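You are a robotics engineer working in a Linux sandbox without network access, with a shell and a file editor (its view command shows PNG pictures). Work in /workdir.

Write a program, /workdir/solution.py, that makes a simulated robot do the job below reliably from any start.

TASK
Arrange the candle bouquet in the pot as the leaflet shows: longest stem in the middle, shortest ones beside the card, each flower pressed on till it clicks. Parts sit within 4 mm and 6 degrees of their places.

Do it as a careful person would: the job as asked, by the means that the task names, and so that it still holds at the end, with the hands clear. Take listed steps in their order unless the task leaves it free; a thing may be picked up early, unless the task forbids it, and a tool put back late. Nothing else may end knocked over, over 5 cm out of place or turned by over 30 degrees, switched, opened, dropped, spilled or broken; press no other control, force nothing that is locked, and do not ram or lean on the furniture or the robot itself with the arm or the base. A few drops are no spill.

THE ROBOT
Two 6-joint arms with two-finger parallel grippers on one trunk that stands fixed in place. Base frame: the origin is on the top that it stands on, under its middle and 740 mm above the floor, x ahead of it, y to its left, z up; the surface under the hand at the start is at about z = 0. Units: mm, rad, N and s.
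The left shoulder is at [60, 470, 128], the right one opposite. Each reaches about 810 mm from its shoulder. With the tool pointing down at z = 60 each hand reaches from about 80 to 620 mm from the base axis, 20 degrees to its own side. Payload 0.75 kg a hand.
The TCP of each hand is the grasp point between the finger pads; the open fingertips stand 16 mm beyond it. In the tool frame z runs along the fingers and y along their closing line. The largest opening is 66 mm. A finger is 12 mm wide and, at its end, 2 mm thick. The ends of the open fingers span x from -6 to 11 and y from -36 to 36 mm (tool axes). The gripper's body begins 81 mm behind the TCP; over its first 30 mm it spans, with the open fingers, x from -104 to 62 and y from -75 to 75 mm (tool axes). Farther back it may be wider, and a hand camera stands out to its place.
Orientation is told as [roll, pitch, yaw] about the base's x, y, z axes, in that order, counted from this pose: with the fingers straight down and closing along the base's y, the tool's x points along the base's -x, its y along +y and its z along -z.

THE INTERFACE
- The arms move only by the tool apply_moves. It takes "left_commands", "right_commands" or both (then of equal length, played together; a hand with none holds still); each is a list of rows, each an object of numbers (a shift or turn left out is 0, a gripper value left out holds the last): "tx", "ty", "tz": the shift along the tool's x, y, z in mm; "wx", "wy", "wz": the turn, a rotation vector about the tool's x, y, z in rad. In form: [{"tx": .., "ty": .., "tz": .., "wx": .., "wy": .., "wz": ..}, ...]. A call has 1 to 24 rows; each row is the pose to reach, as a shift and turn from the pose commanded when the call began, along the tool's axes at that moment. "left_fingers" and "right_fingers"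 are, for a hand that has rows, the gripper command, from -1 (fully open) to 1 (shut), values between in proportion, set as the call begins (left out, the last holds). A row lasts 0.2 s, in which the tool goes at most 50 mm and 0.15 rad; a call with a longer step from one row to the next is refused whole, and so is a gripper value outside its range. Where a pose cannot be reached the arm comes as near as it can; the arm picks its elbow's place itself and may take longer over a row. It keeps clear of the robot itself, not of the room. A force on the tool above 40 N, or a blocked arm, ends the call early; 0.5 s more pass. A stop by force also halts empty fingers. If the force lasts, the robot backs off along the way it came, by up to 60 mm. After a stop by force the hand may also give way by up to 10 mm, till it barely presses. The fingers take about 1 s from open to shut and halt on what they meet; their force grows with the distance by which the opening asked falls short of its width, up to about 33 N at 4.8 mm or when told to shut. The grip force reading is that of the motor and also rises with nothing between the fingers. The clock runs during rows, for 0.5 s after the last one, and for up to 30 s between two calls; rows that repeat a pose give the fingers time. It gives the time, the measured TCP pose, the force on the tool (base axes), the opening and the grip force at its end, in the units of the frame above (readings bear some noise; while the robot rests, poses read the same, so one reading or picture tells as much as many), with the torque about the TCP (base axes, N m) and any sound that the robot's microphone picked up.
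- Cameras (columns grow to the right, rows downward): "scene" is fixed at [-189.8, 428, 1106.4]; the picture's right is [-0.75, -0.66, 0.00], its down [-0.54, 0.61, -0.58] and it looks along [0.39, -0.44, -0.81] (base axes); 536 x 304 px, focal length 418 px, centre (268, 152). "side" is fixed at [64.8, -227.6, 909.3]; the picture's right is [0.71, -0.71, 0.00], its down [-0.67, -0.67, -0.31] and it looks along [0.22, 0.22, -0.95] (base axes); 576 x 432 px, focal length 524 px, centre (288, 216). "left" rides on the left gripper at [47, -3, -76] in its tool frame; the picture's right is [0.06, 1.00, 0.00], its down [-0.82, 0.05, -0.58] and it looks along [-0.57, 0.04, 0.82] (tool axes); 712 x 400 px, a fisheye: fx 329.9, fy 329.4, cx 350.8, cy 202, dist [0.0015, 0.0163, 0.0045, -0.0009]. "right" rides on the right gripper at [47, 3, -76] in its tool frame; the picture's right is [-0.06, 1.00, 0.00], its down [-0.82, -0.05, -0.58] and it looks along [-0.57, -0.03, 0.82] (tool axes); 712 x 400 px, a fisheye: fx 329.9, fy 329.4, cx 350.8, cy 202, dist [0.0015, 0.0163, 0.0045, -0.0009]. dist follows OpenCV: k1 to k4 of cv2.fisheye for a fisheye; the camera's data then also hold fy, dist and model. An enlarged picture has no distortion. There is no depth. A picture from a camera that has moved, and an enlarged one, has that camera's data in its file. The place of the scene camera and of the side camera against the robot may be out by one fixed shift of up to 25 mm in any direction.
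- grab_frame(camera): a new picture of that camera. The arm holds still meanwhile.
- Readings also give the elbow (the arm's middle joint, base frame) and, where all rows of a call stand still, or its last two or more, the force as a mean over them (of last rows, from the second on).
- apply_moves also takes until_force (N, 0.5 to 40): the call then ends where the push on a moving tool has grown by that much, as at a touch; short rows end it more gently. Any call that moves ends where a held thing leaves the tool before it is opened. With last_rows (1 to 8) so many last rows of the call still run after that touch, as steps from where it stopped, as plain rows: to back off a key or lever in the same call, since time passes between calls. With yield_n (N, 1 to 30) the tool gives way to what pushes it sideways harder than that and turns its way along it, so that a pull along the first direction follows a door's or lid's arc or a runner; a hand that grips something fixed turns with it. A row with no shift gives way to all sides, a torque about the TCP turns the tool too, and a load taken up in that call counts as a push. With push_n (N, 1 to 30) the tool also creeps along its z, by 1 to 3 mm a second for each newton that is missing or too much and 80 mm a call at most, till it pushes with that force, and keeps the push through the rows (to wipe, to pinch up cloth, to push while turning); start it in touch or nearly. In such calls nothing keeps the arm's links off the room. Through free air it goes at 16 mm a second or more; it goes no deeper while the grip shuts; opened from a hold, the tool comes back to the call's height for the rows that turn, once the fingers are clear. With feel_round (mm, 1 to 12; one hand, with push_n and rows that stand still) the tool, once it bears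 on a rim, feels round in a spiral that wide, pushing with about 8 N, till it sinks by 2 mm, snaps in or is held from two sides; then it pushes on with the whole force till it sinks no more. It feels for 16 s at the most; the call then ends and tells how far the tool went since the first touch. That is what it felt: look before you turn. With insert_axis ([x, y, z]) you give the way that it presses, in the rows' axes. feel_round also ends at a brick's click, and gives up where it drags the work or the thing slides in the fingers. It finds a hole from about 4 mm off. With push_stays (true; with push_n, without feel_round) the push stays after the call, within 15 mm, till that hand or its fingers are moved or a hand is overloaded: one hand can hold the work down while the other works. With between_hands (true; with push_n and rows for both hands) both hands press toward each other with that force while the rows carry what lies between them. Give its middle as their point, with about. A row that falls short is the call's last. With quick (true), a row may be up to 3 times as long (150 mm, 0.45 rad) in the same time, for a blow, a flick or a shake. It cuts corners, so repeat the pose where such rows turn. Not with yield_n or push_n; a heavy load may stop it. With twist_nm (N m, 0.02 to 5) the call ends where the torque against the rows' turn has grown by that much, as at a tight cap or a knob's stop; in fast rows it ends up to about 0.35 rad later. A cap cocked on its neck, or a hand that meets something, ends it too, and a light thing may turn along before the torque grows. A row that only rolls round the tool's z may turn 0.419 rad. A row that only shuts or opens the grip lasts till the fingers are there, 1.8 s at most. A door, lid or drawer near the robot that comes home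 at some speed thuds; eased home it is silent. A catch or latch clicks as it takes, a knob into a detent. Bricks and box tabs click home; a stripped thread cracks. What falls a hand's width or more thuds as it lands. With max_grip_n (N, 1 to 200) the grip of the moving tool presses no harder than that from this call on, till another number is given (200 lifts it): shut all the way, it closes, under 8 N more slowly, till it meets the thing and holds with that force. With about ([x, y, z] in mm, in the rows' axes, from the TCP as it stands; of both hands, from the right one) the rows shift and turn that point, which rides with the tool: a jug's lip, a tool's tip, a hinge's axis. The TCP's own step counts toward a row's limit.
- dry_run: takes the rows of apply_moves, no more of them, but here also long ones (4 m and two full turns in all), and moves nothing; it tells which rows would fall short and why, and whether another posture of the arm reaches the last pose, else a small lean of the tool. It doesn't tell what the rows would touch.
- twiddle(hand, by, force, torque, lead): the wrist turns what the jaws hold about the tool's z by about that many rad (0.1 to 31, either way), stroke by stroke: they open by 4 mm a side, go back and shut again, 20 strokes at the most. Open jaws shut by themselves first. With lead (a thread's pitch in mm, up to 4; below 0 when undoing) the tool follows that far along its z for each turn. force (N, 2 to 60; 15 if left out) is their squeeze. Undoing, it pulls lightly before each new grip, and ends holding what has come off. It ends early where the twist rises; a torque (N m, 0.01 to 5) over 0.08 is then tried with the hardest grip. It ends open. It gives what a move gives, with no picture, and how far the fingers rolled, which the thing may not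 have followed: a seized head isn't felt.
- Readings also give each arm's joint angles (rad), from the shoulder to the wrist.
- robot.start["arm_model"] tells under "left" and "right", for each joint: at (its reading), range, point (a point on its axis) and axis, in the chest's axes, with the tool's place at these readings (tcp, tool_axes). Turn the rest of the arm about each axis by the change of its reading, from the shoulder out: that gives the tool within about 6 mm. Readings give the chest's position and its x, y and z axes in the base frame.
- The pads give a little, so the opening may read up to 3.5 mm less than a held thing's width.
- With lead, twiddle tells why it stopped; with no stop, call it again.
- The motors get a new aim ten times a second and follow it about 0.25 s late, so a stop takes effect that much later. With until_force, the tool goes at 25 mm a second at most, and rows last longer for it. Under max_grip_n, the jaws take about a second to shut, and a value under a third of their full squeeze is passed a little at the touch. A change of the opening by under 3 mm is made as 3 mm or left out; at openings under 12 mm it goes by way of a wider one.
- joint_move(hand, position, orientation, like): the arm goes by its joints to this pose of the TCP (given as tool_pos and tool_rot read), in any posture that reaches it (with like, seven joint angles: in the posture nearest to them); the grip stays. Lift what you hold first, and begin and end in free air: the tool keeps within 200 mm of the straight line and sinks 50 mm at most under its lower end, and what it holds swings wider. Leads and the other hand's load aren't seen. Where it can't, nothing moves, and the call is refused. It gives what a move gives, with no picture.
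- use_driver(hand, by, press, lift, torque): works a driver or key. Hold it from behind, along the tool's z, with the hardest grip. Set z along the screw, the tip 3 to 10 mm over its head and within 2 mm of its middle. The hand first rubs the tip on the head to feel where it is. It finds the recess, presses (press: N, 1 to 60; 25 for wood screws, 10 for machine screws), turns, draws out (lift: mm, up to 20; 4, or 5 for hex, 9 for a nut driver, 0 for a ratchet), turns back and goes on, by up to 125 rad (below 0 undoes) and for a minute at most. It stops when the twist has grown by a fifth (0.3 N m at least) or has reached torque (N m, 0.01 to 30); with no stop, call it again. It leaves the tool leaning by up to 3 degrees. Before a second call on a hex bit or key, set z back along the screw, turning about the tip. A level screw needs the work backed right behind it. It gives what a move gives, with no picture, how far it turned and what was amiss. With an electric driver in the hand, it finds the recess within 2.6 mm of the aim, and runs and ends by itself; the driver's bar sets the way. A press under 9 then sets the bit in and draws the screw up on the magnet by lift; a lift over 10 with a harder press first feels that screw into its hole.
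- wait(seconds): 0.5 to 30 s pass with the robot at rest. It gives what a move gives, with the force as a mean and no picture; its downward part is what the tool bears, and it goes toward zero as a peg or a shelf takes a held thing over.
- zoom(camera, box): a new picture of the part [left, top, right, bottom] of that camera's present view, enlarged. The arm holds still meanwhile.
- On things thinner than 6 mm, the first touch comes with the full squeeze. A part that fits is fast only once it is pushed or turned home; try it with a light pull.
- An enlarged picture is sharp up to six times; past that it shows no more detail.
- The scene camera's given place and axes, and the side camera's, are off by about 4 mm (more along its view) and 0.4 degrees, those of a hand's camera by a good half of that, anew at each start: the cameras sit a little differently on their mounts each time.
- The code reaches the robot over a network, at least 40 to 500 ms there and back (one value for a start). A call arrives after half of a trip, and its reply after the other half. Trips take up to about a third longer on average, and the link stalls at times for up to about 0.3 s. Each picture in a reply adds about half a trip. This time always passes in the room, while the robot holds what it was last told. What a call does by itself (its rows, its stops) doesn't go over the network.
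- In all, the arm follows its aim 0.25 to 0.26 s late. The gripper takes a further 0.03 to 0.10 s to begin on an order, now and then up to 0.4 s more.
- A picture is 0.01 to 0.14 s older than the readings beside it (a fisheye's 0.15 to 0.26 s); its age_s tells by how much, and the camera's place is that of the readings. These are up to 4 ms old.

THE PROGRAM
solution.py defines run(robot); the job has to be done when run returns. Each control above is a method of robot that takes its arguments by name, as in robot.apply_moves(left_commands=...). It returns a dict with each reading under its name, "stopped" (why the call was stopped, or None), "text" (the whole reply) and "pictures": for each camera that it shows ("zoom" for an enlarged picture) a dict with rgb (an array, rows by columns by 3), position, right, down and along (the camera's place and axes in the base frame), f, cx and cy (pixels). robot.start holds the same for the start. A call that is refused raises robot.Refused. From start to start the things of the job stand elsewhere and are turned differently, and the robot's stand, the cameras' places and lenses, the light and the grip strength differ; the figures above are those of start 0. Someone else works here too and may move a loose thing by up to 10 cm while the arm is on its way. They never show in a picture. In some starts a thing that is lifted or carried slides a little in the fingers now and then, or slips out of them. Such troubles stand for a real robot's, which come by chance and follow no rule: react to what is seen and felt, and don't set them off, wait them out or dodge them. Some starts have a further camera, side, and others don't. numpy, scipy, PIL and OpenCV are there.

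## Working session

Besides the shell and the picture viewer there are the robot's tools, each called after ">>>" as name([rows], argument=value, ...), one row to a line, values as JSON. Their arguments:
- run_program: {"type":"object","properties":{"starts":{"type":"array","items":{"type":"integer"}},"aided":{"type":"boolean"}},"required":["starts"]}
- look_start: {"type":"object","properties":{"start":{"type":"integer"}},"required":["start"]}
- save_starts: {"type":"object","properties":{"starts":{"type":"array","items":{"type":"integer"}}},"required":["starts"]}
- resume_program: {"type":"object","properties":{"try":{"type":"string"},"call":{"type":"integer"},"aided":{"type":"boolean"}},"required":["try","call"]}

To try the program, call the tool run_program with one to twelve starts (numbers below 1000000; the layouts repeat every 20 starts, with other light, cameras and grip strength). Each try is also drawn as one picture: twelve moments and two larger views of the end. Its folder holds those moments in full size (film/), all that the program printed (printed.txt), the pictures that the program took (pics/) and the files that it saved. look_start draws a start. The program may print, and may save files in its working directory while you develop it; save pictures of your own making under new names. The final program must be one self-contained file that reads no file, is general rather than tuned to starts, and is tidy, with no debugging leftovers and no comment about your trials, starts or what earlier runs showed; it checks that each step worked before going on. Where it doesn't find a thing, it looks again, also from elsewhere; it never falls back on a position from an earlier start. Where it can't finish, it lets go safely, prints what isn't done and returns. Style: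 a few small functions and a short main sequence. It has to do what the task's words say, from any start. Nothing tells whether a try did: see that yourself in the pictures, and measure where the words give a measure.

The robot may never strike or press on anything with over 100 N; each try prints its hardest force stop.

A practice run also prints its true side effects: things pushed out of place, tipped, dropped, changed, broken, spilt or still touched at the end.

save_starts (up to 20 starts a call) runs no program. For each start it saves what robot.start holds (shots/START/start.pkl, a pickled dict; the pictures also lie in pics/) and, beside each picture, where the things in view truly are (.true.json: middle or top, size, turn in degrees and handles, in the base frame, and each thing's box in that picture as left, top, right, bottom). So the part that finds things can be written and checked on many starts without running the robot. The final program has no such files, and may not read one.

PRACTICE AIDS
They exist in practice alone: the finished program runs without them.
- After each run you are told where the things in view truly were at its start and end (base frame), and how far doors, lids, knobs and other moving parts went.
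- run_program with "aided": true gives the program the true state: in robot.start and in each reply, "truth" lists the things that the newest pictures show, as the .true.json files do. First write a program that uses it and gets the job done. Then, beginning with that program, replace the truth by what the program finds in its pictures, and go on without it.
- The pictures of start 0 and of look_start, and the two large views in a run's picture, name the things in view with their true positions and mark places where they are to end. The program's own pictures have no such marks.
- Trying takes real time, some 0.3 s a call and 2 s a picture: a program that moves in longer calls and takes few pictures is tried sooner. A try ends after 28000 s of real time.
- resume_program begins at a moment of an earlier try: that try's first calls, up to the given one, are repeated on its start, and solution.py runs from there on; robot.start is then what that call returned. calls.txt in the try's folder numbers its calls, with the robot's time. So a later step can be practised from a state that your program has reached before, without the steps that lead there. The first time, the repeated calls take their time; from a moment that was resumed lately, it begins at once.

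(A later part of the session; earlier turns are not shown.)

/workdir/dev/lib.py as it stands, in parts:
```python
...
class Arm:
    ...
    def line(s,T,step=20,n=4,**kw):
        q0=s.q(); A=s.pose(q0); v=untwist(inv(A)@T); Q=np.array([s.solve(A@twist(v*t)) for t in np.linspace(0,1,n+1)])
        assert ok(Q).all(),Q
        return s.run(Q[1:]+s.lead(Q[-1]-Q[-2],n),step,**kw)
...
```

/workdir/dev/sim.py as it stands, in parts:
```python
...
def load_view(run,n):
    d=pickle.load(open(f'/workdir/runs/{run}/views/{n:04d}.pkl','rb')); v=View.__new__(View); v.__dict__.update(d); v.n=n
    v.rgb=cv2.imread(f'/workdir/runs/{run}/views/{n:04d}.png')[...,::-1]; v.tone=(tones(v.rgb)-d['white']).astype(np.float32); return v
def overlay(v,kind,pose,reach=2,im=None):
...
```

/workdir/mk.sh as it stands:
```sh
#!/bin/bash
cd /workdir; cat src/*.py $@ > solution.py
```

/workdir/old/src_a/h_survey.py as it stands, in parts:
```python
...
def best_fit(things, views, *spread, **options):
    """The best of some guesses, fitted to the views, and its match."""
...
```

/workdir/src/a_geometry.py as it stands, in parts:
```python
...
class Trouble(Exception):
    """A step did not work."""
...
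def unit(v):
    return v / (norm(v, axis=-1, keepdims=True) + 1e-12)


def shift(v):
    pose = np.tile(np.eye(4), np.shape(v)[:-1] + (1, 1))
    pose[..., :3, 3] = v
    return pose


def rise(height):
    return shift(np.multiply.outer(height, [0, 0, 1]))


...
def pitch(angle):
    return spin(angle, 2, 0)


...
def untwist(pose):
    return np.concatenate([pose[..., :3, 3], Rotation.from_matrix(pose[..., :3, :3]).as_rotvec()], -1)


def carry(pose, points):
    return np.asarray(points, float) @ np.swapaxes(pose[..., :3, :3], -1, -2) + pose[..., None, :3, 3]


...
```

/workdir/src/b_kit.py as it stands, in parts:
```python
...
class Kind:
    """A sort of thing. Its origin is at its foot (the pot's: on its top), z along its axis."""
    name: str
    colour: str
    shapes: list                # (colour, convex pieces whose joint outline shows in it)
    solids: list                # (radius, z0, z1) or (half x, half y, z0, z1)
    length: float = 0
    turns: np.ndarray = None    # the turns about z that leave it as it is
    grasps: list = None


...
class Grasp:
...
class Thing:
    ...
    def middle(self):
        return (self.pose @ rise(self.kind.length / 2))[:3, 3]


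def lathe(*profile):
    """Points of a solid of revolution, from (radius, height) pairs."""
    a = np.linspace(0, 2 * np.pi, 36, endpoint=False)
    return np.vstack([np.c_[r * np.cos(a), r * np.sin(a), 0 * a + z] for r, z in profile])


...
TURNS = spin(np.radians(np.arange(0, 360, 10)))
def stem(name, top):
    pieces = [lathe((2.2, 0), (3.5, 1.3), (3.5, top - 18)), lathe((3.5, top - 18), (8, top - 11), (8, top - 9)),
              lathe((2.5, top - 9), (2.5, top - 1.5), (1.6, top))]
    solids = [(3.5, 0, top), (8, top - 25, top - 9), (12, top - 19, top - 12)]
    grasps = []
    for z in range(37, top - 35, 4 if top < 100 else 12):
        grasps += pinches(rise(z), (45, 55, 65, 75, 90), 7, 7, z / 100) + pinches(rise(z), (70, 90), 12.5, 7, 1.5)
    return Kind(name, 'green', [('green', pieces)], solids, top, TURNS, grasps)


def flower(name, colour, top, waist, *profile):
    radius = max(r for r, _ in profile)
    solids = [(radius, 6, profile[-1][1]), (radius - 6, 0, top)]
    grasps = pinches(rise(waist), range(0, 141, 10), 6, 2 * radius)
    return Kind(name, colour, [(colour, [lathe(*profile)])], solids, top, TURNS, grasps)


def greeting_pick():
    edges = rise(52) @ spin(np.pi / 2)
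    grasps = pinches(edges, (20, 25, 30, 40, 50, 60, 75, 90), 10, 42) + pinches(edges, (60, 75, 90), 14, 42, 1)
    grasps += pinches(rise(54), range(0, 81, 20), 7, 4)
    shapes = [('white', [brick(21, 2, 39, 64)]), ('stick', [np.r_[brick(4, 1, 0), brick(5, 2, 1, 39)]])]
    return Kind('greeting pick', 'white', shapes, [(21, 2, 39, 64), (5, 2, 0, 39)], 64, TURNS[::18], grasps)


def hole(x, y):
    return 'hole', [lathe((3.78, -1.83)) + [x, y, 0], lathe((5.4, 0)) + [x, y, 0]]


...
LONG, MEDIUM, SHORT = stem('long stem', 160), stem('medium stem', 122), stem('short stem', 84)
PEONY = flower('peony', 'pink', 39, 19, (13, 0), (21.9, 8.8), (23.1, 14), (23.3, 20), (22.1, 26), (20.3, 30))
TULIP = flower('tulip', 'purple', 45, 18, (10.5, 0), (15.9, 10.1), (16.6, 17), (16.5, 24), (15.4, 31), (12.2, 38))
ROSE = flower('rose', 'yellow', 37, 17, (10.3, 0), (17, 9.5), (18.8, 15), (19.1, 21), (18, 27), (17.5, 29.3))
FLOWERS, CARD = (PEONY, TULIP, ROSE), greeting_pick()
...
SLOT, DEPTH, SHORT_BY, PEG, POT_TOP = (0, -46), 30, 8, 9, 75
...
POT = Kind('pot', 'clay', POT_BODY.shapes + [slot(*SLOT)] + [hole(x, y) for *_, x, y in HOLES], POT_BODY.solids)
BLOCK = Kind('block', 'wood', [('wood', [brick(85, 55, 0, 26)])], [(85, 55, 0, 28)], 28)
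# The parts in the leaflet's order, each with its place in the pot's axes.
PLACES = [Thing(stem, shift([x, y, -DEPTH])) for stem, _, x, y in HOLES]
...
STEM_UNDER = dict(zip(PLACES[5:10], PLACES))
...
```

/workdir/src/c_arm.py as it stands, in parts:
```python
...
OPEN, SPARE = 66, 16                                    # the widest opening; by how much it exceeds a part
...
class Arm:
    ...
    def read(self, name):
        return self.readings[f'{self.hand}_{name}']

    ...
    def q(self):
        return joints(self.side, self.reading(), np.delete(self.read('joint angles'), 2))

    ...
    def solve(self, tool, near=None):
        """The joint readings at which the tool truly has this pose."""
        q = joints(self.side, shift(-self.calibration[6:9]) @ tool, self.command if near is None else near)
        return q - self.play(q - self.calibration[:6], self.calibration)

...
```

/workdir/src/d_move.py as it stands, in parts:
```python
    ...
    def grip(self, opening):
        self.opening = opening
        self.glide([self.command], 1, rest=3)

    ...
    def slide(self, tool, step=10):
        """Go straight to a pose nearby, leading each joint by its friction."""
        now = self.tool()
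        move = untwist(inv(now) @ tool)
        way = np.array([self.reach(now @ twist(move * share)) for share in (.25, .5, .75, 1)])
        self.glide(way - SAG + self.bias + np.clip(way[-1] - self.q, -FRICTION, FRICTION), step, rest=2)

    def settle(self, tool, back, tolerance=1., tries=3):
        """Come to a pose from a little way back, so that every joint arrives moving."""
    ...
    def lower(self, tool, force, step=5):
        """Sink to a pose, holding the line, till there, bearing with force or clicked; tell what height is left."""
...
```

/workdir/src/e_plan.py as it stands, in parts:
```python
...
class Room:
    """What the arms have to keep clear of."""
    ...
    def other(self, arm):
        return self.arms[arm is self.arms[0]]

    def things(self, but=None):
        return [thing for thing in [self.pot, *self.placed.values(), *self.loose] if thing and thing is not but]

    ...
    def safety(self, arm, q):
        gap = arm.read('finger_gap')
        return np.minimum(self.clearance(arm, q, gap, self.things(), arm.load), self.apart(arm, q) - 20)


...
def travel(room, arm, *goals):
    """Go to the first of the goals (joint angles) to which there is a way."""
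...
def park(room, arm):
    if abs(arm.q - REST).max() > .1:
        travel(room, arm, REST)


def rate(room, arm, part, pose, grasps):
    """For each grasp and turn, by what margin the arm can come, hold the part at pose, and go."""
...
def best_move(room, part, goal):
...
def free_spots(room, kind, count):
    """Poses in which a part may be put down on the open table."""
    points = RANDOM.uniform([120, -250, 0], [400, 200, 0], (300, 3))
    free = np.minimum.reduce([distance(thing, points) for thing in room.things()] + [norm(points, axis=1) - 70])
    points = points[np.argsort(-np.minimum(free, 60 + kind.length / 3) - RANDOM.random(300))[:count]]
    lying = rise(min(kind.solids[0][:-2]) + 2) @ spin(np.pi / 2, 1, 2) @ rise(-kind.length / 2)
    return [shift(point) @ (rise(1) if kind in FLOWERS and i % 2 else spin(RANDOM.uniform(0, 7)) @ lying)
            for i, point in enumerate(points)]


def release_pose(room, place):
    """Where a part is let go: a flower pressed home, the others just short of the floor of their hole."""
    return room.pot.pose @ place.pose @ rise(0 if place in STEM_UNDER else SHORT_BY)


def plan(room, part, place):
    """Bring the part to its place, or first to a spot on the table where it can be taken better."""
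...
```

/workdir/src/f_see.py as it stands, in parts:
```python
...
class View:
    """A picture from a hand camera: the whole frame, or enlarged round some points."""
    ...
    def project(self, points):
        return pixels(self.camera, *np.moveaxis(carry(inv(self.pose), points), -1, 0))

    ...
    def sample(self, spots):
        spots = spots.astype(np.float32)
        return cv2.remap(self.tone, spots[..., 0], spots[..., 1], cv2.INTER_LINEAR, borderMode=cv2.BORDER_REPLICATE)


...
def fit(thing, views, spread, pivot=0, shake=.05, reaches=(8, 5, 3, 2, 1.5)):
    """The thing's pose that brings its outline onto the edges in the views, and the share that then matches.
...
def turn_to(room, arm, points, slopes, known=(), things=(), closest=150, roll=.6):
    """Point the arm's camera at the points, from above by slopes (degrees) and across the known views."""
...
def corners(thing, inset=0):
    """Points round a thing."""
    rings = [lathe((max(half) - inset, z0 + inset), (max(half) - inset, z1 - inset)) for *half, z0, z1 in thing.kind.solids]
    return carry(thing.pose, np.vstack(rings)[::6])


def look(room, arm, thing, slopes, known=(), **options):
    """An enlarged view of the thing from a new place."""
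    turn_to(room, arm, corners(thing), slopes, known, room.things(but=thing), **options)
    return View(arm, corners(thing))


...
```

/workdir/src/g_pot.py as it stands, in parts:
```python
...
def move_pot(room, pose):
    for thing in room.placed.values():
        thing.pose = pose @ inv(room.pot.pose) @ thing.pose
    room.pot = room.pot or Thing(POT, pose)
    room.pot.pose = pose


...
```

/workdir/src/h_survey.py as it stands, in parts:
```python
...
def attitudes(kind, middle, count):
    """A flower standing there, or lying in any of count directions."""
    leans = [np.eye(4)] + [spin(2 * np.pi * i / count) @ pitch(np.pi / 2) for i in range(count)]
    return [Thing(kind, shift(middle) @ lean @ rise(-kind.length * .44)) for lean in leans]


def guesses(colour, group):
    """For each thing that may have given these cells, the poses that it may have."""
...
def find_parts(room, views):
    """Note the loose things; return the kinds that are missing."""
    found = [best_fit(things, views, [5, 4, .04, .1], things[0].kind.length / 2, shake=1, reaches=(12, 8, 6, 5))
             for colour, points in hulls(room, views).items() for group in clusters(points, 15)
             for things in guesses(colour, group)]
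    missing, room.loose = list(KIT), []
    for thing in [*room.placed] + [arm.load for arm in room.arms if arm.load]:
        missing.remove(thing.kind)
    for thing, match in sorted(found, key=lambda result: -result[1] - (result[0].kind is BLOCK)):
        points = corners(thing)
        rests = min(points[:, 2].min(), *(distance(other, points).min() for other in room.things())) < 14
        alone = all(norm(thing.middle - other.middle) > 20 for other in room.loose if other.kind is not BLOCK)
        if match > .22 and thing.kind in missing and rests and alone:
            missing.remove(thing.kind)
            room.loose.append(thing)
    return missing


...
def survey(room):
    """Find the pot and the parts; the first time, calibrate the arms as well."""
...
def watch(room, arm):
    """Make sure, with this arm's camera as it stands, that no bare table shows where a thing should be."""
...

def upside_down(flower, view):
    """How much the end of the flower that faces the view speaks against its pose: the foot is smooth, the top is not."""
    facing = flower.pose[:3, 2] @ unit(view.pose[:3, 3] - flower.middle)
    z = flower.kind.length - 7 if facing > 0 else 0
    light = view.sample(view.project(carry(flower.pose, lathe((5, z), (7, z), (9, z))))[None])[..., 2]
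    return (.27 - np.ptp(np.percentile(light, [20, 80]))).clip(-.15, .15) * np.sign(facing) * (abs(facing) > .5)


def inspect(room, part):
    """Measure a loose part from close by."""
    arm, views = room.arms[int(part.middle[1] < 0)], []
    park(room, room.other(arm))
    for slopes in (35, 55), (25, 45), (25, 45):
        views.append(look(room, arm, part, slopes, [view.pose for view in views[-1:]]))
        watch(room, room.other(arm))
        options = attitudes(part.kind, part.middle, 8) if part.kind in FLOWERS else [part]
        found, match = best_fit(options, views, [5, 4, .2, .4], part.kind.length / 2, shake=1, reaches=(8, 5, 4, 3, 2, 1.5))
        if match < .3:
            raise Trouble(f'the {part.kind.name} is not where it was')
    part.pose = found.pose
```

```bash
cd /workdir && python3 - <<'E'
def sub(path, old, new):
    s=open(path).read(); assert s.count(old)==1,(path,old,s.count(old)); open(path,'w').write(s.replace(old,new))
k='src/b_kit.py'
sub(k,"    length: float = 0\n","    length: float = 0\n    centre: float = 0           # the height of its bulk\n")
sub(k,"rise(self.kind.length / 2))[:3, 3]","rise(self.kind.centre))[:3, 3]")
sub(k,"[('green', pieces)], solids, top, TURNS","[('green', pieces)], solids, top, top / 2, TURNS")
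sub(k,"[lathe(*profile)])], solids, top, TURNS","[lathe(*profile)])], solids, top, .44 * top, TURNS")
sub(k,"64, TURNS[::18]","64, 52, TURNS[::18]")
sub(k,"[(85, 55, 0, 28)], 28)","[(85, 55, 0, 28)], 28, 14)")
p='src/e_plan.py'
sub(p,"rise(-kind.length / 2)","rise(-kind.centre)")
h='src/h_survey.py'
sub(h,"rise(-kind.length * .44)","rise(-kind.centre)")
sub(h,"things[0].kind.length / 2, shake=1","things[0].kind.centre, shake=1")
s=open(h).read()
s=s[:s.index("def upside_down(")]+'''def upside_down(flower, view):
    """How much the end of the flower that faces the view speaks against its pose: the foot is smooth, the top is not."""
    facing = flower.pose[:3, 2] @ unit(view.pose[:3, 3] - flower.middle)
    z = flower.kind.length - 7 if facing > 0 else 0
    light = view.sample(view.project(carry(flower.pose, lathe((5, z), (7, z), (9, z))))[None])[..., 2]
    return (.27 - np.ptp(np.percentile(light, [20, 80]))).clip(-.15, .15) * np.sign(facing) * (abs(facing) > .5)


def turned(thing, turn):
    """The thing, turned about its middle."""
    return Thing(thing.kind, thing.pose @ rise(thing.kind.centre) @ turn @ rise(-thing.kind.centre))


def refit(guesses, views, tilt=.2):
    kind = guesses[0].kind
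    thing, match = best_fit(guesses, views, [5, 4, tilt, .4], kind.centre, shake=1, reaches=(8, 5, 4, 3, 2, 1.5))
    if match < .25:
        raise Trouble(f'the {kind.name} is not where it was')
    return thing, match


def inspect(room, part):
    """Measure a loose part from close by."""
    arm, views = room.arms[int(part.middle[1] < 0)], []
    park(room, room.other(arm))
    options = [part, turned(part, pitch(np.pi))] + attitudes(part.kind, part.middle, 8) * (part.kind in FLOWERS)
    for slopes in (35, 55), (25, 45):
        views.append(look(room, arm, part, slopes, [view.pose for view in views]))
        watch(room, room.other(arm))
        found = refit(options, views)[0]
    if part.kind in FLOWERS:
        axis = found.pose[:3, 2]
        if axis[2] > .9:
            found = refit(attitudes(part.kind, found.middle, 0), views, 1e-4)[0]
        else:
            views.append(look(room, arm, found, (20, 40), [shift(found.middle + np.cross(axis, [0, 0, 1]))]))
            both = [refit([guess], views) for guess in (found, turned(found, pitch(np.pi)))]
            found = max(both, key=lambda pair: pair[1] - sum(upside_down(pair[0], view) for view in views))[0]
    part.pose = found.pose


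'''
open(h,'w').write(s)
open('src/i_work.py','w').write('''# ---------------------------------------------------------------- the work

def approach(room, arm, tool, offset):
    """Travel to the pose offset from the tool pose, in the posture that was rated for it."""
    travel(room, arm, arm.solve(offset, arm.solve(tool, np.zeros(6))))


def take(room, move):
    """Close in on the part by the hand's own camera, grip it and lift it."""
    arm, part, grasp = move.arm, move.part, move.grasp
    park(room, room.other(arm))
    arm.grip(grasp.width + SPARE)
    approach(room, arm, part.pose @ grasp.tool, part.pose @ grasp.tool @ rise(-50))
    for back in (22, 0):
        watch(room, room.other(arm))
        view = View(arm, corners(part))
        part.pose, match = fit(part, [view], [2, 1, .005, .02], part.kind.centre, reaches=(6, 4, 3, 2, 1.5))
        if match < .2:
            raise Trouble(f'the {part.kind.name} is not where it was')
        tool = part.pose @ grasp.tool @ rise(-back)
        arm.settle(tool, -15 * tool[:3, 2], 3 if back else 1.2)
    arm.grip(0)
    arm.grip(0)
    if not max(grasp.width - 6, .5) < arm.read('finger_gap') < grasp.width + 4:
        raise Trouble(f'the {part.kind.name} is not between the fingers')
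    room.loose.remove(part)
    arm.load, arm.width = Thing(part.kind, inv(arm.tool()) @ part.pose), grasp.width
    arm.slide(rise(45) @ arm.tool(), 6)
    watch(room, room.other(arm))


def hover(room, arm, goal, height):
    """Carry the load to height over goal, turned as suits the arm best."""
    margins = rate(room, arm, arm.load, goal, [Grasp(inv(arm.load.pose), arm.width, 0)])[0]
    if margins.max() < -2:
        raise Trouble(f'the {arm.load.kind.name} cannot be set down as it is held')
    arm.load.pose = arm.load.pose @ inv(arm.load.kind.turns[margins.argmax()])
    tool = goal @ inv(arm.load.pose)
    approach(room, arm, tool, rise(height) @ tool)


def let_go(arm):
    """Open the fingers and draw back; return the thing that they held."""
    part, arm.load = arm.load and Thing(arm.load.kind, arm.tool() @ arm.load.pose), None
    arm.grip(min(arm.width + SPARE, OPEN))
    arm.slide(arm.tool() @ rise(-50), 6)
    return part


def put_down(room, arm, spot):
    hover(room, arm, spot, 30)
    arm.lower(spot @ inv(arm.load.pose), 10)
    room.loose.append(let_go(arm))


def entry(room, place):
    """The pose of a part as it meets its hole or its peg."""
    pose = room.pot.pose @ place.pose @ rise(DEPTH)
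    if place in STEM_UNDER:
        stem = room.placed[STEM_UNDER[place]]
        pose[:3, 3] = carry(stem.pose, [[0, 0, stem.kind.length]])[0]
    return pose


def two_views(room, arm, focus, frame, slopes):
    """Views of the points frame, from two sides from which the points focus can be seen."""
    views = []
    for _ in range(2):
        turn_to(room, arm, focus, slopes, [view.pose for view in views], room.things(but=room.pot), closest=170)
        views.append(View(arm, frame))
    return views


def fit_pot(room, views):
    pose, match = fit(room.pot, views, [3, .01, 1e-4, .02], shake=1.5, reaches=(8, 5, 3, 2, 1.5))
    if match < .35:
        raise Trouble('the pot is not where it was')
    move_pot(room, pose)


def measure(room, arm, place):
    """Let the other hand see how the load stands over its place, and correct both."""
    load, gate = Thing(place.kind, arm.tool() @ arm.load.pose), entry(room, place)
    stem = room.placed.get(STEM_UNDER.get(place))
    focus = np.r_[carry(gate, lathe((9, -12 if stem else 1))[::9]), carry(load.pose, lathe((9, 0), (9, 20))[::9])]
    frame = np.r_[carry(load.pose, lathe((25, 0), (25, 60))), carry(gate @ rise(-50), lathe((9, 0))) if stem else corners(room.pot)[6:]]
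    views = two_views(room, room.other(arm), focus, frame, (5, 25) if stem else (20, 45))
    if stem:
        stem.pose, match = fit(stem, views, [3, 1, .015, .001], stem.kind.length, shake=1)
        if match < .3:
            raise Trouble(f'the {stem.kind.name} is not where it was')
    else:
        fit_pot(room, views)
    pivot = inv(arm.load.pose)[2, 3]
    load, match = best_fit([load], views, [4, 4, .1, .1], pivot, reaches=(12, 8, 5, 3, 2, 1.5))
    if match < .3:
        raise Trouble(f'the {place.kind.name} is not in the hand as it was')
    arm.load.pose = inv(arm.tool()) @ load.pose


def line_up(room, arm, place):
    """Bring the load to just over its entry, till the pictures show it in line."""
    hover(room, arm, release_pose(room, place), 25 + (PEG if place in STEM_UNDER else DEPTH - SHORT_BY))
    measure(room, arm, place)
    for _ in range(4):
        arm.settle(entry(room, place) @ rise(6) @ inv(arm.load.pose), [0, 0, 15], .8)
        measure(room, arm, place)
        off = untwist(inv(entry(room, place)) @ arm.tool() @ arm.load.pose)
        if norm(off[:2]) < 1.5 and norm(off[3:]) < .035:
            return
    raise Trouble(f'the {place.kind.name} does not come into line')


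def set_in(room, arm, place):
    """Lower a stem or the card into its hole."""
    if arm.lower(release_pose(room, place) @ inv(arm.load.pose), 12, 4) > 8:
        raise Trouble(f'the {place.kind.name} does not go into its hole')


def press_on(room, arm, place):
    """Slide a flower onto its peg and press till it clicks; then ease off, with the stem upright."""
    room.readings['clicked'] = False
    if arm.lower(entry(room, place) @ rise(2 - PEG) @ inv(arm.load.pose), 12, 3) > 4:
        raise Trouble(f'the {place.kind.name} does not go onto its peg')
    home = release_pose(room, place) @ inv(arm.load.pose)
    arm.lower(rise(-15) @ home, 36, 3)
    if not room.readings['clicked']:
        raise Trouble(f'the {place.kind.name} does not click')
    room.readings['clicked'] = False
    arm.slide(home, 3)


def check(room, arm, place):
    """How far (mm, degrees) a placed part is from its place, as this arm's camera sees it."""
    part = room.placed[place]
    frame = np.r_[corners(part), corners(room.pot)[6:]]
    views = two_views(room, arm, frame, frame, (20, 45))
    fit_pot(room, views)
    part.pose, match = fit(part, views, [3, 3, .03, .03], part.kind.centre)
    if match < .25:
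        raise Trouble(f'the {part.kind.name} is not in its place')
    goal = Thing(place.kind, room.pot.pose @ place.pose)
    return norm(part.middle - goal.middle), np.degrees(np.arccos(min(part.pose[2, 2], 1)))


def deliver(room, arm, place):
    line_up(room, arm, place)
    (press_on if place in STEM_UNDER else set_in)(room, arm, place)
    room.placed[place] = Thing(place.kind, room.pot.pose @ place.pose)
    let_go(arm)
    park(room, arm)
    check(room, room.other(arm), place)


def next_place(room):
    """The place that is due; of two alike, the one farther from the parts."""
    kind = next(place.kind for place in PLACES if place not in room.placed)
    parts = [part for part in room.loose if part.kind is kind]
    places = [place for place in PLACES if place.kind is kind and place not in room.placed]
    return max(places, key=lambda place: sum(norm(release_pose(room, place)[:3, 3] - part.middle) for part in parts)), parts


def work(room):
    """Make one move towards the finished bouquet."""
    place, parts = next_place(room)
    for arm in room.arms:
        if arm.load:
            return deliver(room, arm, place)
    if not parts:
        raise Trouble(f'no {place.kind.name} is to be seen')
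    part = max(parts, key=lambda part: best_move(room, part, release_pose(room, place)).merit)
    inspect(room, part)
    move = plan(room, part, place)
    if move.merit < -10:
        raise Trouble(f'the {part.kind.name} cannot be brought to its place')
    take(room, move)
    if move.place:
        deliver(room, move.arm, place)
    else:
        put_down(room, move.arm, move.spot)


def back_out(room):
    """After a trouble: draw both hands away from the things."""
    for arm in room.arms:
        try:
            if arm.load and arm.read('finger_gap') > max(arm.width - 6, .5):
                arm.slide(rise(40) @ arm.tool(), 6)
            elif room.safety(arm, arm.q[None])[0] < 18 or arm.load:
                let_go(arm)
        except Trouble as trouble:
            print(trouble)


def run(robot):
    room = Room(robot)
    for _ in range(8):
        try:
            survey(room)
            for _ in range(30):
                if len(room.placed) == len(PLACES):
                    break
                work(room)
            break
        except Trouble as trouble:
            print(trouble)
            back_out(room)
    for arm in room.arms:
        park(room, arm)
''')
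E
cat > dev/rec.py <<'E'

# ---- development only
import pickle, os, json, time, sys, traceback
np.set_printoptions(suppress=True,linewidth=200,precision=1)
LOG=open('log.txt','w')
ROBOT=None; ROOM=None
def log(*a): print(f"{ROBOT.n:4d} {ROBOT.last['time_s']:6.0f}s",*a,file=LOG,flush=True)
class Rec:
    def __init__(s,robot): s.r=robot; s.start=robot.start; s.Refused=robot.Refused; s.n=0; s.truth=robot.start.get('truth'); s.last=robot.start; s.all={}
    def __getattr__(s,name):
        def f(**kw):
            s.n+=1; r=getattr(s.r,name)(**kw); s.truth=r.get('truth',s.truth)
            if 'time_s' in r: s.last=r
            if r.get('stopped') or r.get('heard'): log('  #',name,r.get('stopped'),r.get('heard'))
            if name in('grab_frame','zoom'):
                for p in r.get('pictures',{}).values(): s.rgb=p['rgb']
            return r
        return f
_init=View.__init__
def _view(s,arm,*a,**k):
    _init(s,arm,*a,**k); s.n=arm.robot.n; s.truth=arm.robot.truth
    os.makedirs('views',exist_ok=True); cv2.imwrite(f'views/{s.n:04d}.jpg',arm.robot.rgb[...,::-1],[cv2.IMWRITE_JPEG_QUALITY,97,cv2.IMWRITE_JPEG_SAMPLING_FACTOR,cv2.IMWRITE_JPEG_SAMPLING_FACTOR_444])
    pickle.dump(dict(hand=arm.hand,q=s.q,camera=s.camera,offset=s.offset,pose=s.pose,white=arm.white,truth=s.truth,tool=arm.tool(),cal=arm.calibration,
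      state=dict(pot=ROOM.pot and ROOM.pot.pose,loose=[(t.kind.name,t.pose) for t in ROOM.loose],placed={PLACES.index(p):t.pose for p,t in ROOM.placed.items()},far=ROOM.far,left=ROOM.left,
      arms={a.hand:dict(q=a.q,cal=a.calibration,mount=a.mount,gap=a.read('finger_gap'),width=a.width,load=a.load and (a.load.kind.name,a.load.pose)) for a in ROOM.arms})),open(f'views/{s.n:04d}.pkl','wb'))
View.__init__=_view
KINDS={'long flower stem':LONG,'medium flower stem':MEDIUM,'short flower stem':SHORT,'greeting pick':CARD,'pink peony candle':PEONY,'purple tulip candle':TULIP,'yellow rose candle':ROSE,'terracotta pot':POT,'stem block':BLOCK}
def true(kind,near):
    L=[t for t in ROBOT.truth or [] if KINDS.get(t['name']) is kind]
    if not L: return None
    t=min(L,key=lambda t:norm(np.array(t['centre'])-near)); return '(%d %d %d y%d t%d)'%(*t['centre'],t['yaw'],t['tilt'])
def say(t):
    c=(t.pose@rise(t.kind.length/2))[:3,3]; a=t.pose[:3,2]; tilt=np.degrees(np.arccos(np.clip(a[2],-1,1)))
    yaw=np.degrees(np.arctan2(a[1],a[0]) if tilt>30 else np.arctan2(t.pose[1,0],t.pose[0,0]))
    return '%s[%.1f %.1f %.1f y%.0f t%.1f]%s'%(t.kind.name[:5],*c,yaw,tilt,true(t.kind,c) or '')
def wrap(name,before=None,after=None,owner=None):
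    f=getattr(owner,name) if owner else globals()[name]
    def g(*a,**k):
        if before: before(*a,**k)
        r=f(*a,**k)
        if after: after(r,*a,**k)
        return r
    setattr(owner,name,g) if owner else globals().__setitem__(name,g)
def _room(r,s,robot):
    global ROOM; ROOM=s
wrap('__init__',after=_room,owner=Room)
def caller(n=3): return sys._getframe(n).f_code.co_name
def _fit(r,thing,views,*a,**k):
    if caller() in('take','measure','fit_pot','check'): log('    fit',caller(),[v.n for v in views],say(Thing(thing.kind,r[0])),'m%.2f'%r[1],'d',untwist(inv(thing.pose)@r[0])*[1,1,1,57.3,57.3,57.3])
wrap('fit',after=_fit)
def _best(r,things,views,*a,**k):
    if caller() in('measure','refit','calibrate') or caller()=='find_placed' and r[1]>.1: log('    best',caller(),[v.n for v in views][-3:],say(r[0]),'m%.2f'%r[1],'d',untwist(inv(things[0].pose)@r[0].pose)*[1,1,1,57.3,57.3,57.3])
wrap('best_fit',after=_best)
wrap('find_pot',after=lambda r,room,views:log('pot',say(room.pot),[v.n for v in views]))
wrap('find_parts',after=lambda r,room,views:log('parts',' '.join(say(t) for t in room.loose),'MISSING',[k.name for k in r]))
wrap('survey',before=lambda room:log('SURVEY'),after=lambda r,room:log('surveyed',say(room.pot),'far %.0f left %.0f'%(room.far,room.left),len(room.placed),'cpu %.0f'%time.process_time()))
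wrap('plan',after=lambda m,room,part,place:log('PLAN',say(part),m.arm.hand,'merit %.1f tilt %.0f z %.0f w %.0f'%(m.merit,np.degrees(np.arccos(-m.grasp.tool[2,2])),m.grasp.tool[2,3],m.grasp.width),PLACES.index(place),'' if m.place else 'RELAY %s'%m.spot[:3,3]))
wrap('take',after=lambda r,room,m:log('  took gap',m.arm.read('finger_gap'),m.arm.read('force')))
wrap('settle',after=lambda r,s,tool,*a,**k:log('    settle',s.tool()[:3,3]-tool[:3,3],s.read('force')),owner=Arm)
wrap('lower',after=lambda r,s,tool,*a,**k:log('    lower',s.tool()[:3,3]-tool[:3,3],s.read('force'),'gap',s.read('finger_gap')),owner=Arm)
wrap('let_go',before=lambda arm:log('  let go',arm.hand,arm.read('force'),arm.read('finger_gap')))
wrap('check',after=lambda r,room,arm,place:log('CHECK',PLACES.index(place),'%.1f mm %.1f deg'%r,'cpu %.0f'%time.process_time()))
wrap('__init__',after=lambda r,s,*a:None,owner=Arm)
def _trouble(s,*a): Exception.__init__(s,*a); log('TROUBLE',*a,[f.name for f in traceback.extract_stack() if f.name not in('g','<module>','_trouble')][-5:])
Trouble.__init__=_trouble
_run=run
def run(robot):
    global ROBOT; ROBOT=Rec(robot)
    try: _run(ROBOT)
    except Exception: log(traceback.format_exc())
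    log('END',len(ROOM.placed),'cpu %.0f'%time.process_time())
E
sed -i "s/views\/{n:04d}.png')\[/views\/{n:04d}.'+('png' if run<'015' else 'jpg'))[/" dev/sim.py; grep -n "imread" dev/sim.py; ./mk.sh dev/rec.py; python3 -c "import solution"; rm -f log.txt; df -h /workdir | tail -1; du -sh runs
```

```text
25:    v.rgb=cv2.imread(f'/workdir/runs/{run}/views/{n:04d}.'+('png' if run<'015' else 'jpg'))[...,::-1]; v.tone=(tones(v.rgb)-d['white']).astype(np.float32); return v
/dev/vda        252G  2.2G   79G   3% /
736M	runs
```

>>> run_program(starts=[0,3,5,10], aided=true)

```text
start 0: the program ran to its end; ended at 1051 s after 619 calls; force stops 0; side effects: fb stem4 is still touched; picture: runs/015_start0/film.png
truly, at the start (base frame, mm): terracotta pot middle [368.0, -29.0, 38.0], turned -88.0 degrees; long flower stem middle [406.0, 184.0, 86.0], turned -89.0 degrees; medium flower stem middle [407.0, 125.0, 67.0], turned -89.0 degrees; medium flower stem middle [346.0, 180.0, 67.0], turned -89.0 degrees; short flower stem middle [347.0, 124.0, 48.0], turned -89.0 degrees; short flower stem middle [286.0, 178.0, 48.0], turned -89.0 degrees; greeting pick middle [287.0, 122.0, 38.0], turned -89.0 degrees; pink peony candle middle [404.0, -167.0, 20.0], turned 164.0 degrees; purple tulip candle middle [331.0, -144.0, 23.0], turned -78.0 degrees; purple tulip candle middle [317.0, -242.0, 17.0], turned -21.0 degrees; yellow rose candle middle [262.0, -60.0, 19.0], turned -150.0 degrees; yellow rose candle middle [158.0, -53.0, 19.0], turned 8.0 degrees; leaflet middle [566.0, -77.0, 133.0], turned -88.0 degrees; stem block middle [347.0, 152.0, 14.0], turned -89.0 degrees; brass-footed wick middle [230.0, 325.0, 45.0], turned -90.0 degrees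; yellow wax layer middle [320.0, 340.0, 8.0], turned -90.0 degrees
truly, at the end (base frame, mm): terracotta pot middle [370.0, -28.0, 38.0], turned -87.0 degrees; long flower stem middle [374.0, -27.0, 125.0], turned 55.0 degrees; medium flower stem middle [404.0, -60.0, 106.0], turned -11.0 degrees; medium flower stem middle [400.0, 8.0, 106.0], turned -37.0 degrees; short flower stem middle [346.0, 124.0, 48.0], turned -88.0 degrees; short flower stem middle [321.0, 382.0, 339.0], turned 5.0 degrees; greeting pick middle [287.0, 122.0, 38.0], turned -88.0 degrees; pink peony candle middle [404.0, -167.0, 20.0], turned 164.0 degrees; purple tulip candle middle [331.0, -144.0, 23.0], turned -78.0 degrees; purple tulip candle middle [317.0, -242.0, 17.0], turned -21.0 degrees; yellow rose candle middle [262.0, -60.0, 19.0], turned -150.0 degrees; yellow rose candle middle [158.0, -53.0, 19.0], turned 8.0 degrees; yellow wax layer middle [320.0, 340.0, 8.0], turned -90.0 degrees; brass-footed wick middle [230.0, 395.0, 45.0], turned -90.0 degrees; brass-footed wick middle [230.0, 325.0, 45.0], turned -90.0 degrees; pink wax layer middle [405.0, 340.0, 7.0], turned -90.0 degrees
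no free way for the right arm
no free way for the right arm
the short stem does not come into line
refused: it found no way there; nothing moved
out of reach
refused: it found no way there; nothing moved
out of reach
refused: it found no way there; nothing moved
out of reach
refused: it found no way there; nothing moved
out of reach
refused: it found no way there; nothing moved
refused: row 1 steps farther than a row can; nothing moved

start 3: the program ran to its end; ended at 1204 s after 880 calls; force stops 0; side effects: fb bloom1 is still touched; picture: runs/015_start3/film.png
truly, at the start (base frame, mm): terracotta pot middle [355.0, -20.0, 38.0], turned -87.0 degrees; long flower stem middle [288.0, 196.0, 86.0], turned -69.0 degrees; medium flower stem middle [309.0, 142.0, 67.0], turned -69.0 degrees; medium flower stem middle [233.0, 172.0, 67.0], turned -69.0 degrees; short flower stem middle [253.0, 120.0, 48.0], turned -69.0 degrees; short flower stem middle [177.0, 150.0, 48.0], turned -69.0 degrees; greeting pick middle [197.0, 98.0, 38.0], turned -69.0 degrees; pink peony candle middle [359.0, -159.0, 20.0], turned -134.0 degrees; purple tulip candle middle [227.0, -81.0, 17.0], turned 168.0 degrees; purple tulip candle middle [261.0, -229.0, 17.0], turned 69.0 degrees; yellow rose candle middle [157.0, -96.0, 19.0], turned -111.0 degrees; yellow rose candle middle [71.0, -99.0, 19.0], turned -24.0 degrees; stem block middle [243.0, 146.0, 14.0], turned -69.0 degrees; leaflet middle [602.0, -126.0, 133.0], turned -90.0 degrees; brass-footed wick middle [230.0, 325.0, 45.0], turned -90.0 degrees; yellow wax layer middle [320.0, 340.0, 8.0], turned -90.0 degrees
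truly, at the end (base frame, mm): terracotta pot middle [313.0, -55.0, 38.0], turned -88.0 degrees; long flower stem middle [317.0, -56.0, 125.0], turned -19.0 degrees; medium flower stem middle [347.0, -88.0, 106.0], turned -50.0 degrees; medium flower stem middle [344.0, -19.0, 106.0], turned 13.0 degrees; short flower stem middle [292.0, -17.0, 87.0], turned 90.0 degrees; short flower stem middle [295.0, -93.0, 87.0], turned -106.0 degrees; greeting pick middle [195.0, 100.0, 38.0], turned -68.0 degrees; pink peony candle middle [315.0, -58.0, 215.0], turned -136.0 degrees; purple tulip candle middle [323.0, 374.0, 336.0], turned -102.0 degrees; purple tulip candle middle [261.0, -229.0, 17.0], turned 69.0 degrees; yellow rose candle middle [157.0, -96.0, 19.0], turned -111.0 degrees; yellow rose candle middle [71.0, -99.0, 19.0], turned -24.0 degrees; yellow wax layer middle [320.0, 340.0, 8.0], turned -90.0 degrees; brass-footed wick middle [230.0, 395.0, 45.0], turned -90.0 degrees; brass-footed wick middle [230.0, 325.0, 45.0], turned -90.0 degrees; pink wax layer middle [405.0, 340.0, 7.0], turned -90.0 degrees
the pot is not where it was
refused: it found no way there; nothing moved
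refused: row 1 steps farther than a row can; nothing moved
refused: it found no way there; nothing moved
out of reach
refused: it found no way there; nothing moved
refused: row 1 steps farther than a row can; nothing moved
refused: it found no way there; nothing moved
refused: row 1 steps farther than a row can; nothing moved
refused: it found no way there; nothing moved
out of reach
refused: it found no way there; nothing moved
refused: row 1 steps farther than a row can; nothing moved
refused: it found no way there; nothing moved
refused: row 1 steps farther than a row can; nothing moved

start 5: the program ran to its end; ended at 1260 s after 941 calls; force stops 0; side effects: fb bloom1 is still touched; picture: runs/015_start5/film.png
truly, at the start (base frame, mm): terracotta pot middle [385.0, 36.0, 38.0], turned -87.0 degrees; long flower stem middle [395.0, 209.0, 86.0], turned -105.0 degrees; medium flower stem middle [380.0, 152.0, 67.0], turned -105.0 degrees; medium flower stem middle [336.0, 222.0, 67.0], turned -105.0 degrees; short flower stem middle [322.0, 167.0, 48.0], turned -105.0 degrees; short flower stem middle [278.0, 237.0, 48.0], turned -105.0 degrees; greeting pick middle [264.0, 182.0, 38.0], turned -105.0 degrees; pink peony candle middle [475.0, -108.0, 20.0], turned 104.0 degrees; purple tulip candle middle [383.0, -79.0, 17.0], turned 169.0 degrees; purple tulip candle middle [295.0, -217.0, 17.0], turned 3.0 degrees; yellow rose candle middle [391.0, -152.0, 19.0], turned -112.0 degrees; yellow rose candle middle [160.0, -56.0, 19.0], turned -43.0 degrees; stem block middle [329.0, 195.0, 14.0], turned -105.0 degrees; brass-footed wick middle [280.0, 375.0, 45.0], turned -90.0 degrees; leaflet middle [644.0, 20.0, 133.0],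 turned -90.0 degrees; yellow wax layer middle [370.0, 390.0, 8.0], turned -90.0 degrees
truly, at the end (base frame, mm): terracotta pot middle [384.0, 36.0, 38.0], turned -88.0 degrees; long flower stem middle [386.0, 37.0, 125.0], turned 37.0 degrees; medium flower stem middle [415.0, 72.0, 106.0], turned -96.0 degrees; medium flower stem middle [418.0, 3.0, 106.0], turned -64.0 degrees; short flower stem middle [363.0, 73.0, 87.0], turned -148.0 degrees; short flower stem middle [366.0, -2.0, 87.0], turned -94.0 degrees; greeting pick middle [262.0, 187.0, 38.0], turned -105.0 degrees; pink peony candle middle [384.0, 37.0, 215.0], turned 159.0 degrees; purple tulip candle middle [414.0, 65.0, 230.0], turned 42.0 degrees; purple tulip candle middle [295.0, -217.0, 17.0], turned 3.0 degrees; yellow rose candle middle [391.0, -152.0, 19.0], turned -112.0 degrees; yellow rose candle middle [160.0, -56.0, 19.0], turned -43.0 degrees; stem block middle [327.0, 198.0, 14.0], turned -105.0 degrees; leaflet middle [644.0, 20.0, 133.0], turned -90.0 degrees; pink wax layer middle [455.0, 390.0, 7.0], turned -90.0 degrees; yellow wax layer middle [370.0, 390.0, 8.0], turned -90.0 degrees
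the peony does not come into line
the peony does not come into line
the tulip does not go onto its peg
refused: it found no way there; nothing moved
refused: row 1 steps farther than a row can; nothing moved
refused: it found no way there; nothing moved
refused: row 1 steps farther than a row can; nothing moved
refused: it found no way there; nothing moved
refused: row 1 steps farther than a row can; nothing moved
refused: it found no way there; nothing moved
refused: row 1 steps farther than a row can; nothing moved
refused: it found no way there; nothing moved
refused: row 1 steps farther than a row can; nothing moved

start 10: the program ran to its end; ended at 1143 s after 726 calls; force stops 0; side effects: fb bloom1 is still touched; picture: runs/015_start10/film.png
truly, at the start (base frame, mm): terracotta pot middle [320.0, 39.0, 38.0], turned -88.0 degrees; long flower stem middle [390.0, 239.0, 86.0], turned -81.0 degrees; medium flower stem middle [399.0, 181.0, 67.0], turned -81.0 degrees; medium flower stem middle [331.0, 227.0, 67.0], turned -81.0 degrees; short flower stem middle [340.0, 171.0, 48.0], turned -81.0 degrees; short flower stem middle [271.0, 217.0, 48.0], turned -81.0 degrees; greeting pick middle [280.0, 162.0, 38.0], turned -81.0 degrees; pink peony candle middle [427.0, -95.0, 20.0], turned -60.0 degrees; purple tulip candle middle [302.0, -107.0, 23.0], turned -89.0 degrees; purple tulip candle middle [240.0, -149.0, 17.0], turned -68.0 degrees; yellow rose candle middle [227.0, -80.0, 19.0], turned -5.0 degrees; yellow rose candle middle [159.0, -118.0, 19.0], turned -48.0 degrees; stem block middle [335.0, 199.0, 14.0], turned -81.0 degrees; brass-footed wick middle [230.0, 375.0, 45.0], turned -90.0 degrees; leaflet middle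 [586.0, 32.0, 133.0], turned -90.0 degrees; yellow wax layer middle [320.0, 390.0, 8.0], turned -90.0 degrees
truly, at the end (base frame, mm): terracotta pot middle [320.0, 39.0, 38.0], turned -88.0 degrees; long flower stem middle [325.0, 39.0, 125.0], turned -42.0 degrees; medium flower stem middle [353.0, 6.0, 106.0], turned -83.0 degrees; medium flower stem middle [351.0, 74.0, 106.0], turned 13.0 degrees; short flower stem middle [298.0, 76.0, 87.0], turned -18.0 degrees; short flower stem middle [301.0, 0.0, 87.0], turned -91.0 degrees; greeting pick middle [281.0, 159.0, 38.0], turned -80.0 degrees; pink peony candle middle [327.0, 40.0, 215.0], turned 20.0 degrees; purple tulip candle middle [305.0, 34.0, 312.0], turned 15.0 degrees; purple tulip candle middle [240.0, -149.0, 17.0], turned -68.0 degrees; yellow rose candle middle [227.0, -80.0, 19.0], turned -5.0 degrees; yellow rose candle middle [159.0, -118.0, 19.0], turned -48.0 degrees; stem block middle [335.0, 197.0, 14.0], turned -80.0 degrees; leaflet middle [586.0, 32.0, 133.0], turned -90.0 degrees
the tulip is not in the hand as it was
refused: it found no way there; nothing moved
out of reach
refused: it found no way there; nothing moved
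refused: row 1 steps farther than a row can; nothing moved
refused: it found no way there; nothing moved
refused: row 1 steps farther than a row can; nothing moved
refused: it found no way there; nothing moved
refused: row 1 steps farther than a row can; nothing moved
refused: it found no way there; nothing moved
out of reach
refused: it found no way there; nothing moved
out of reach
refused: it found no way there; nothing moved
out of reach
```

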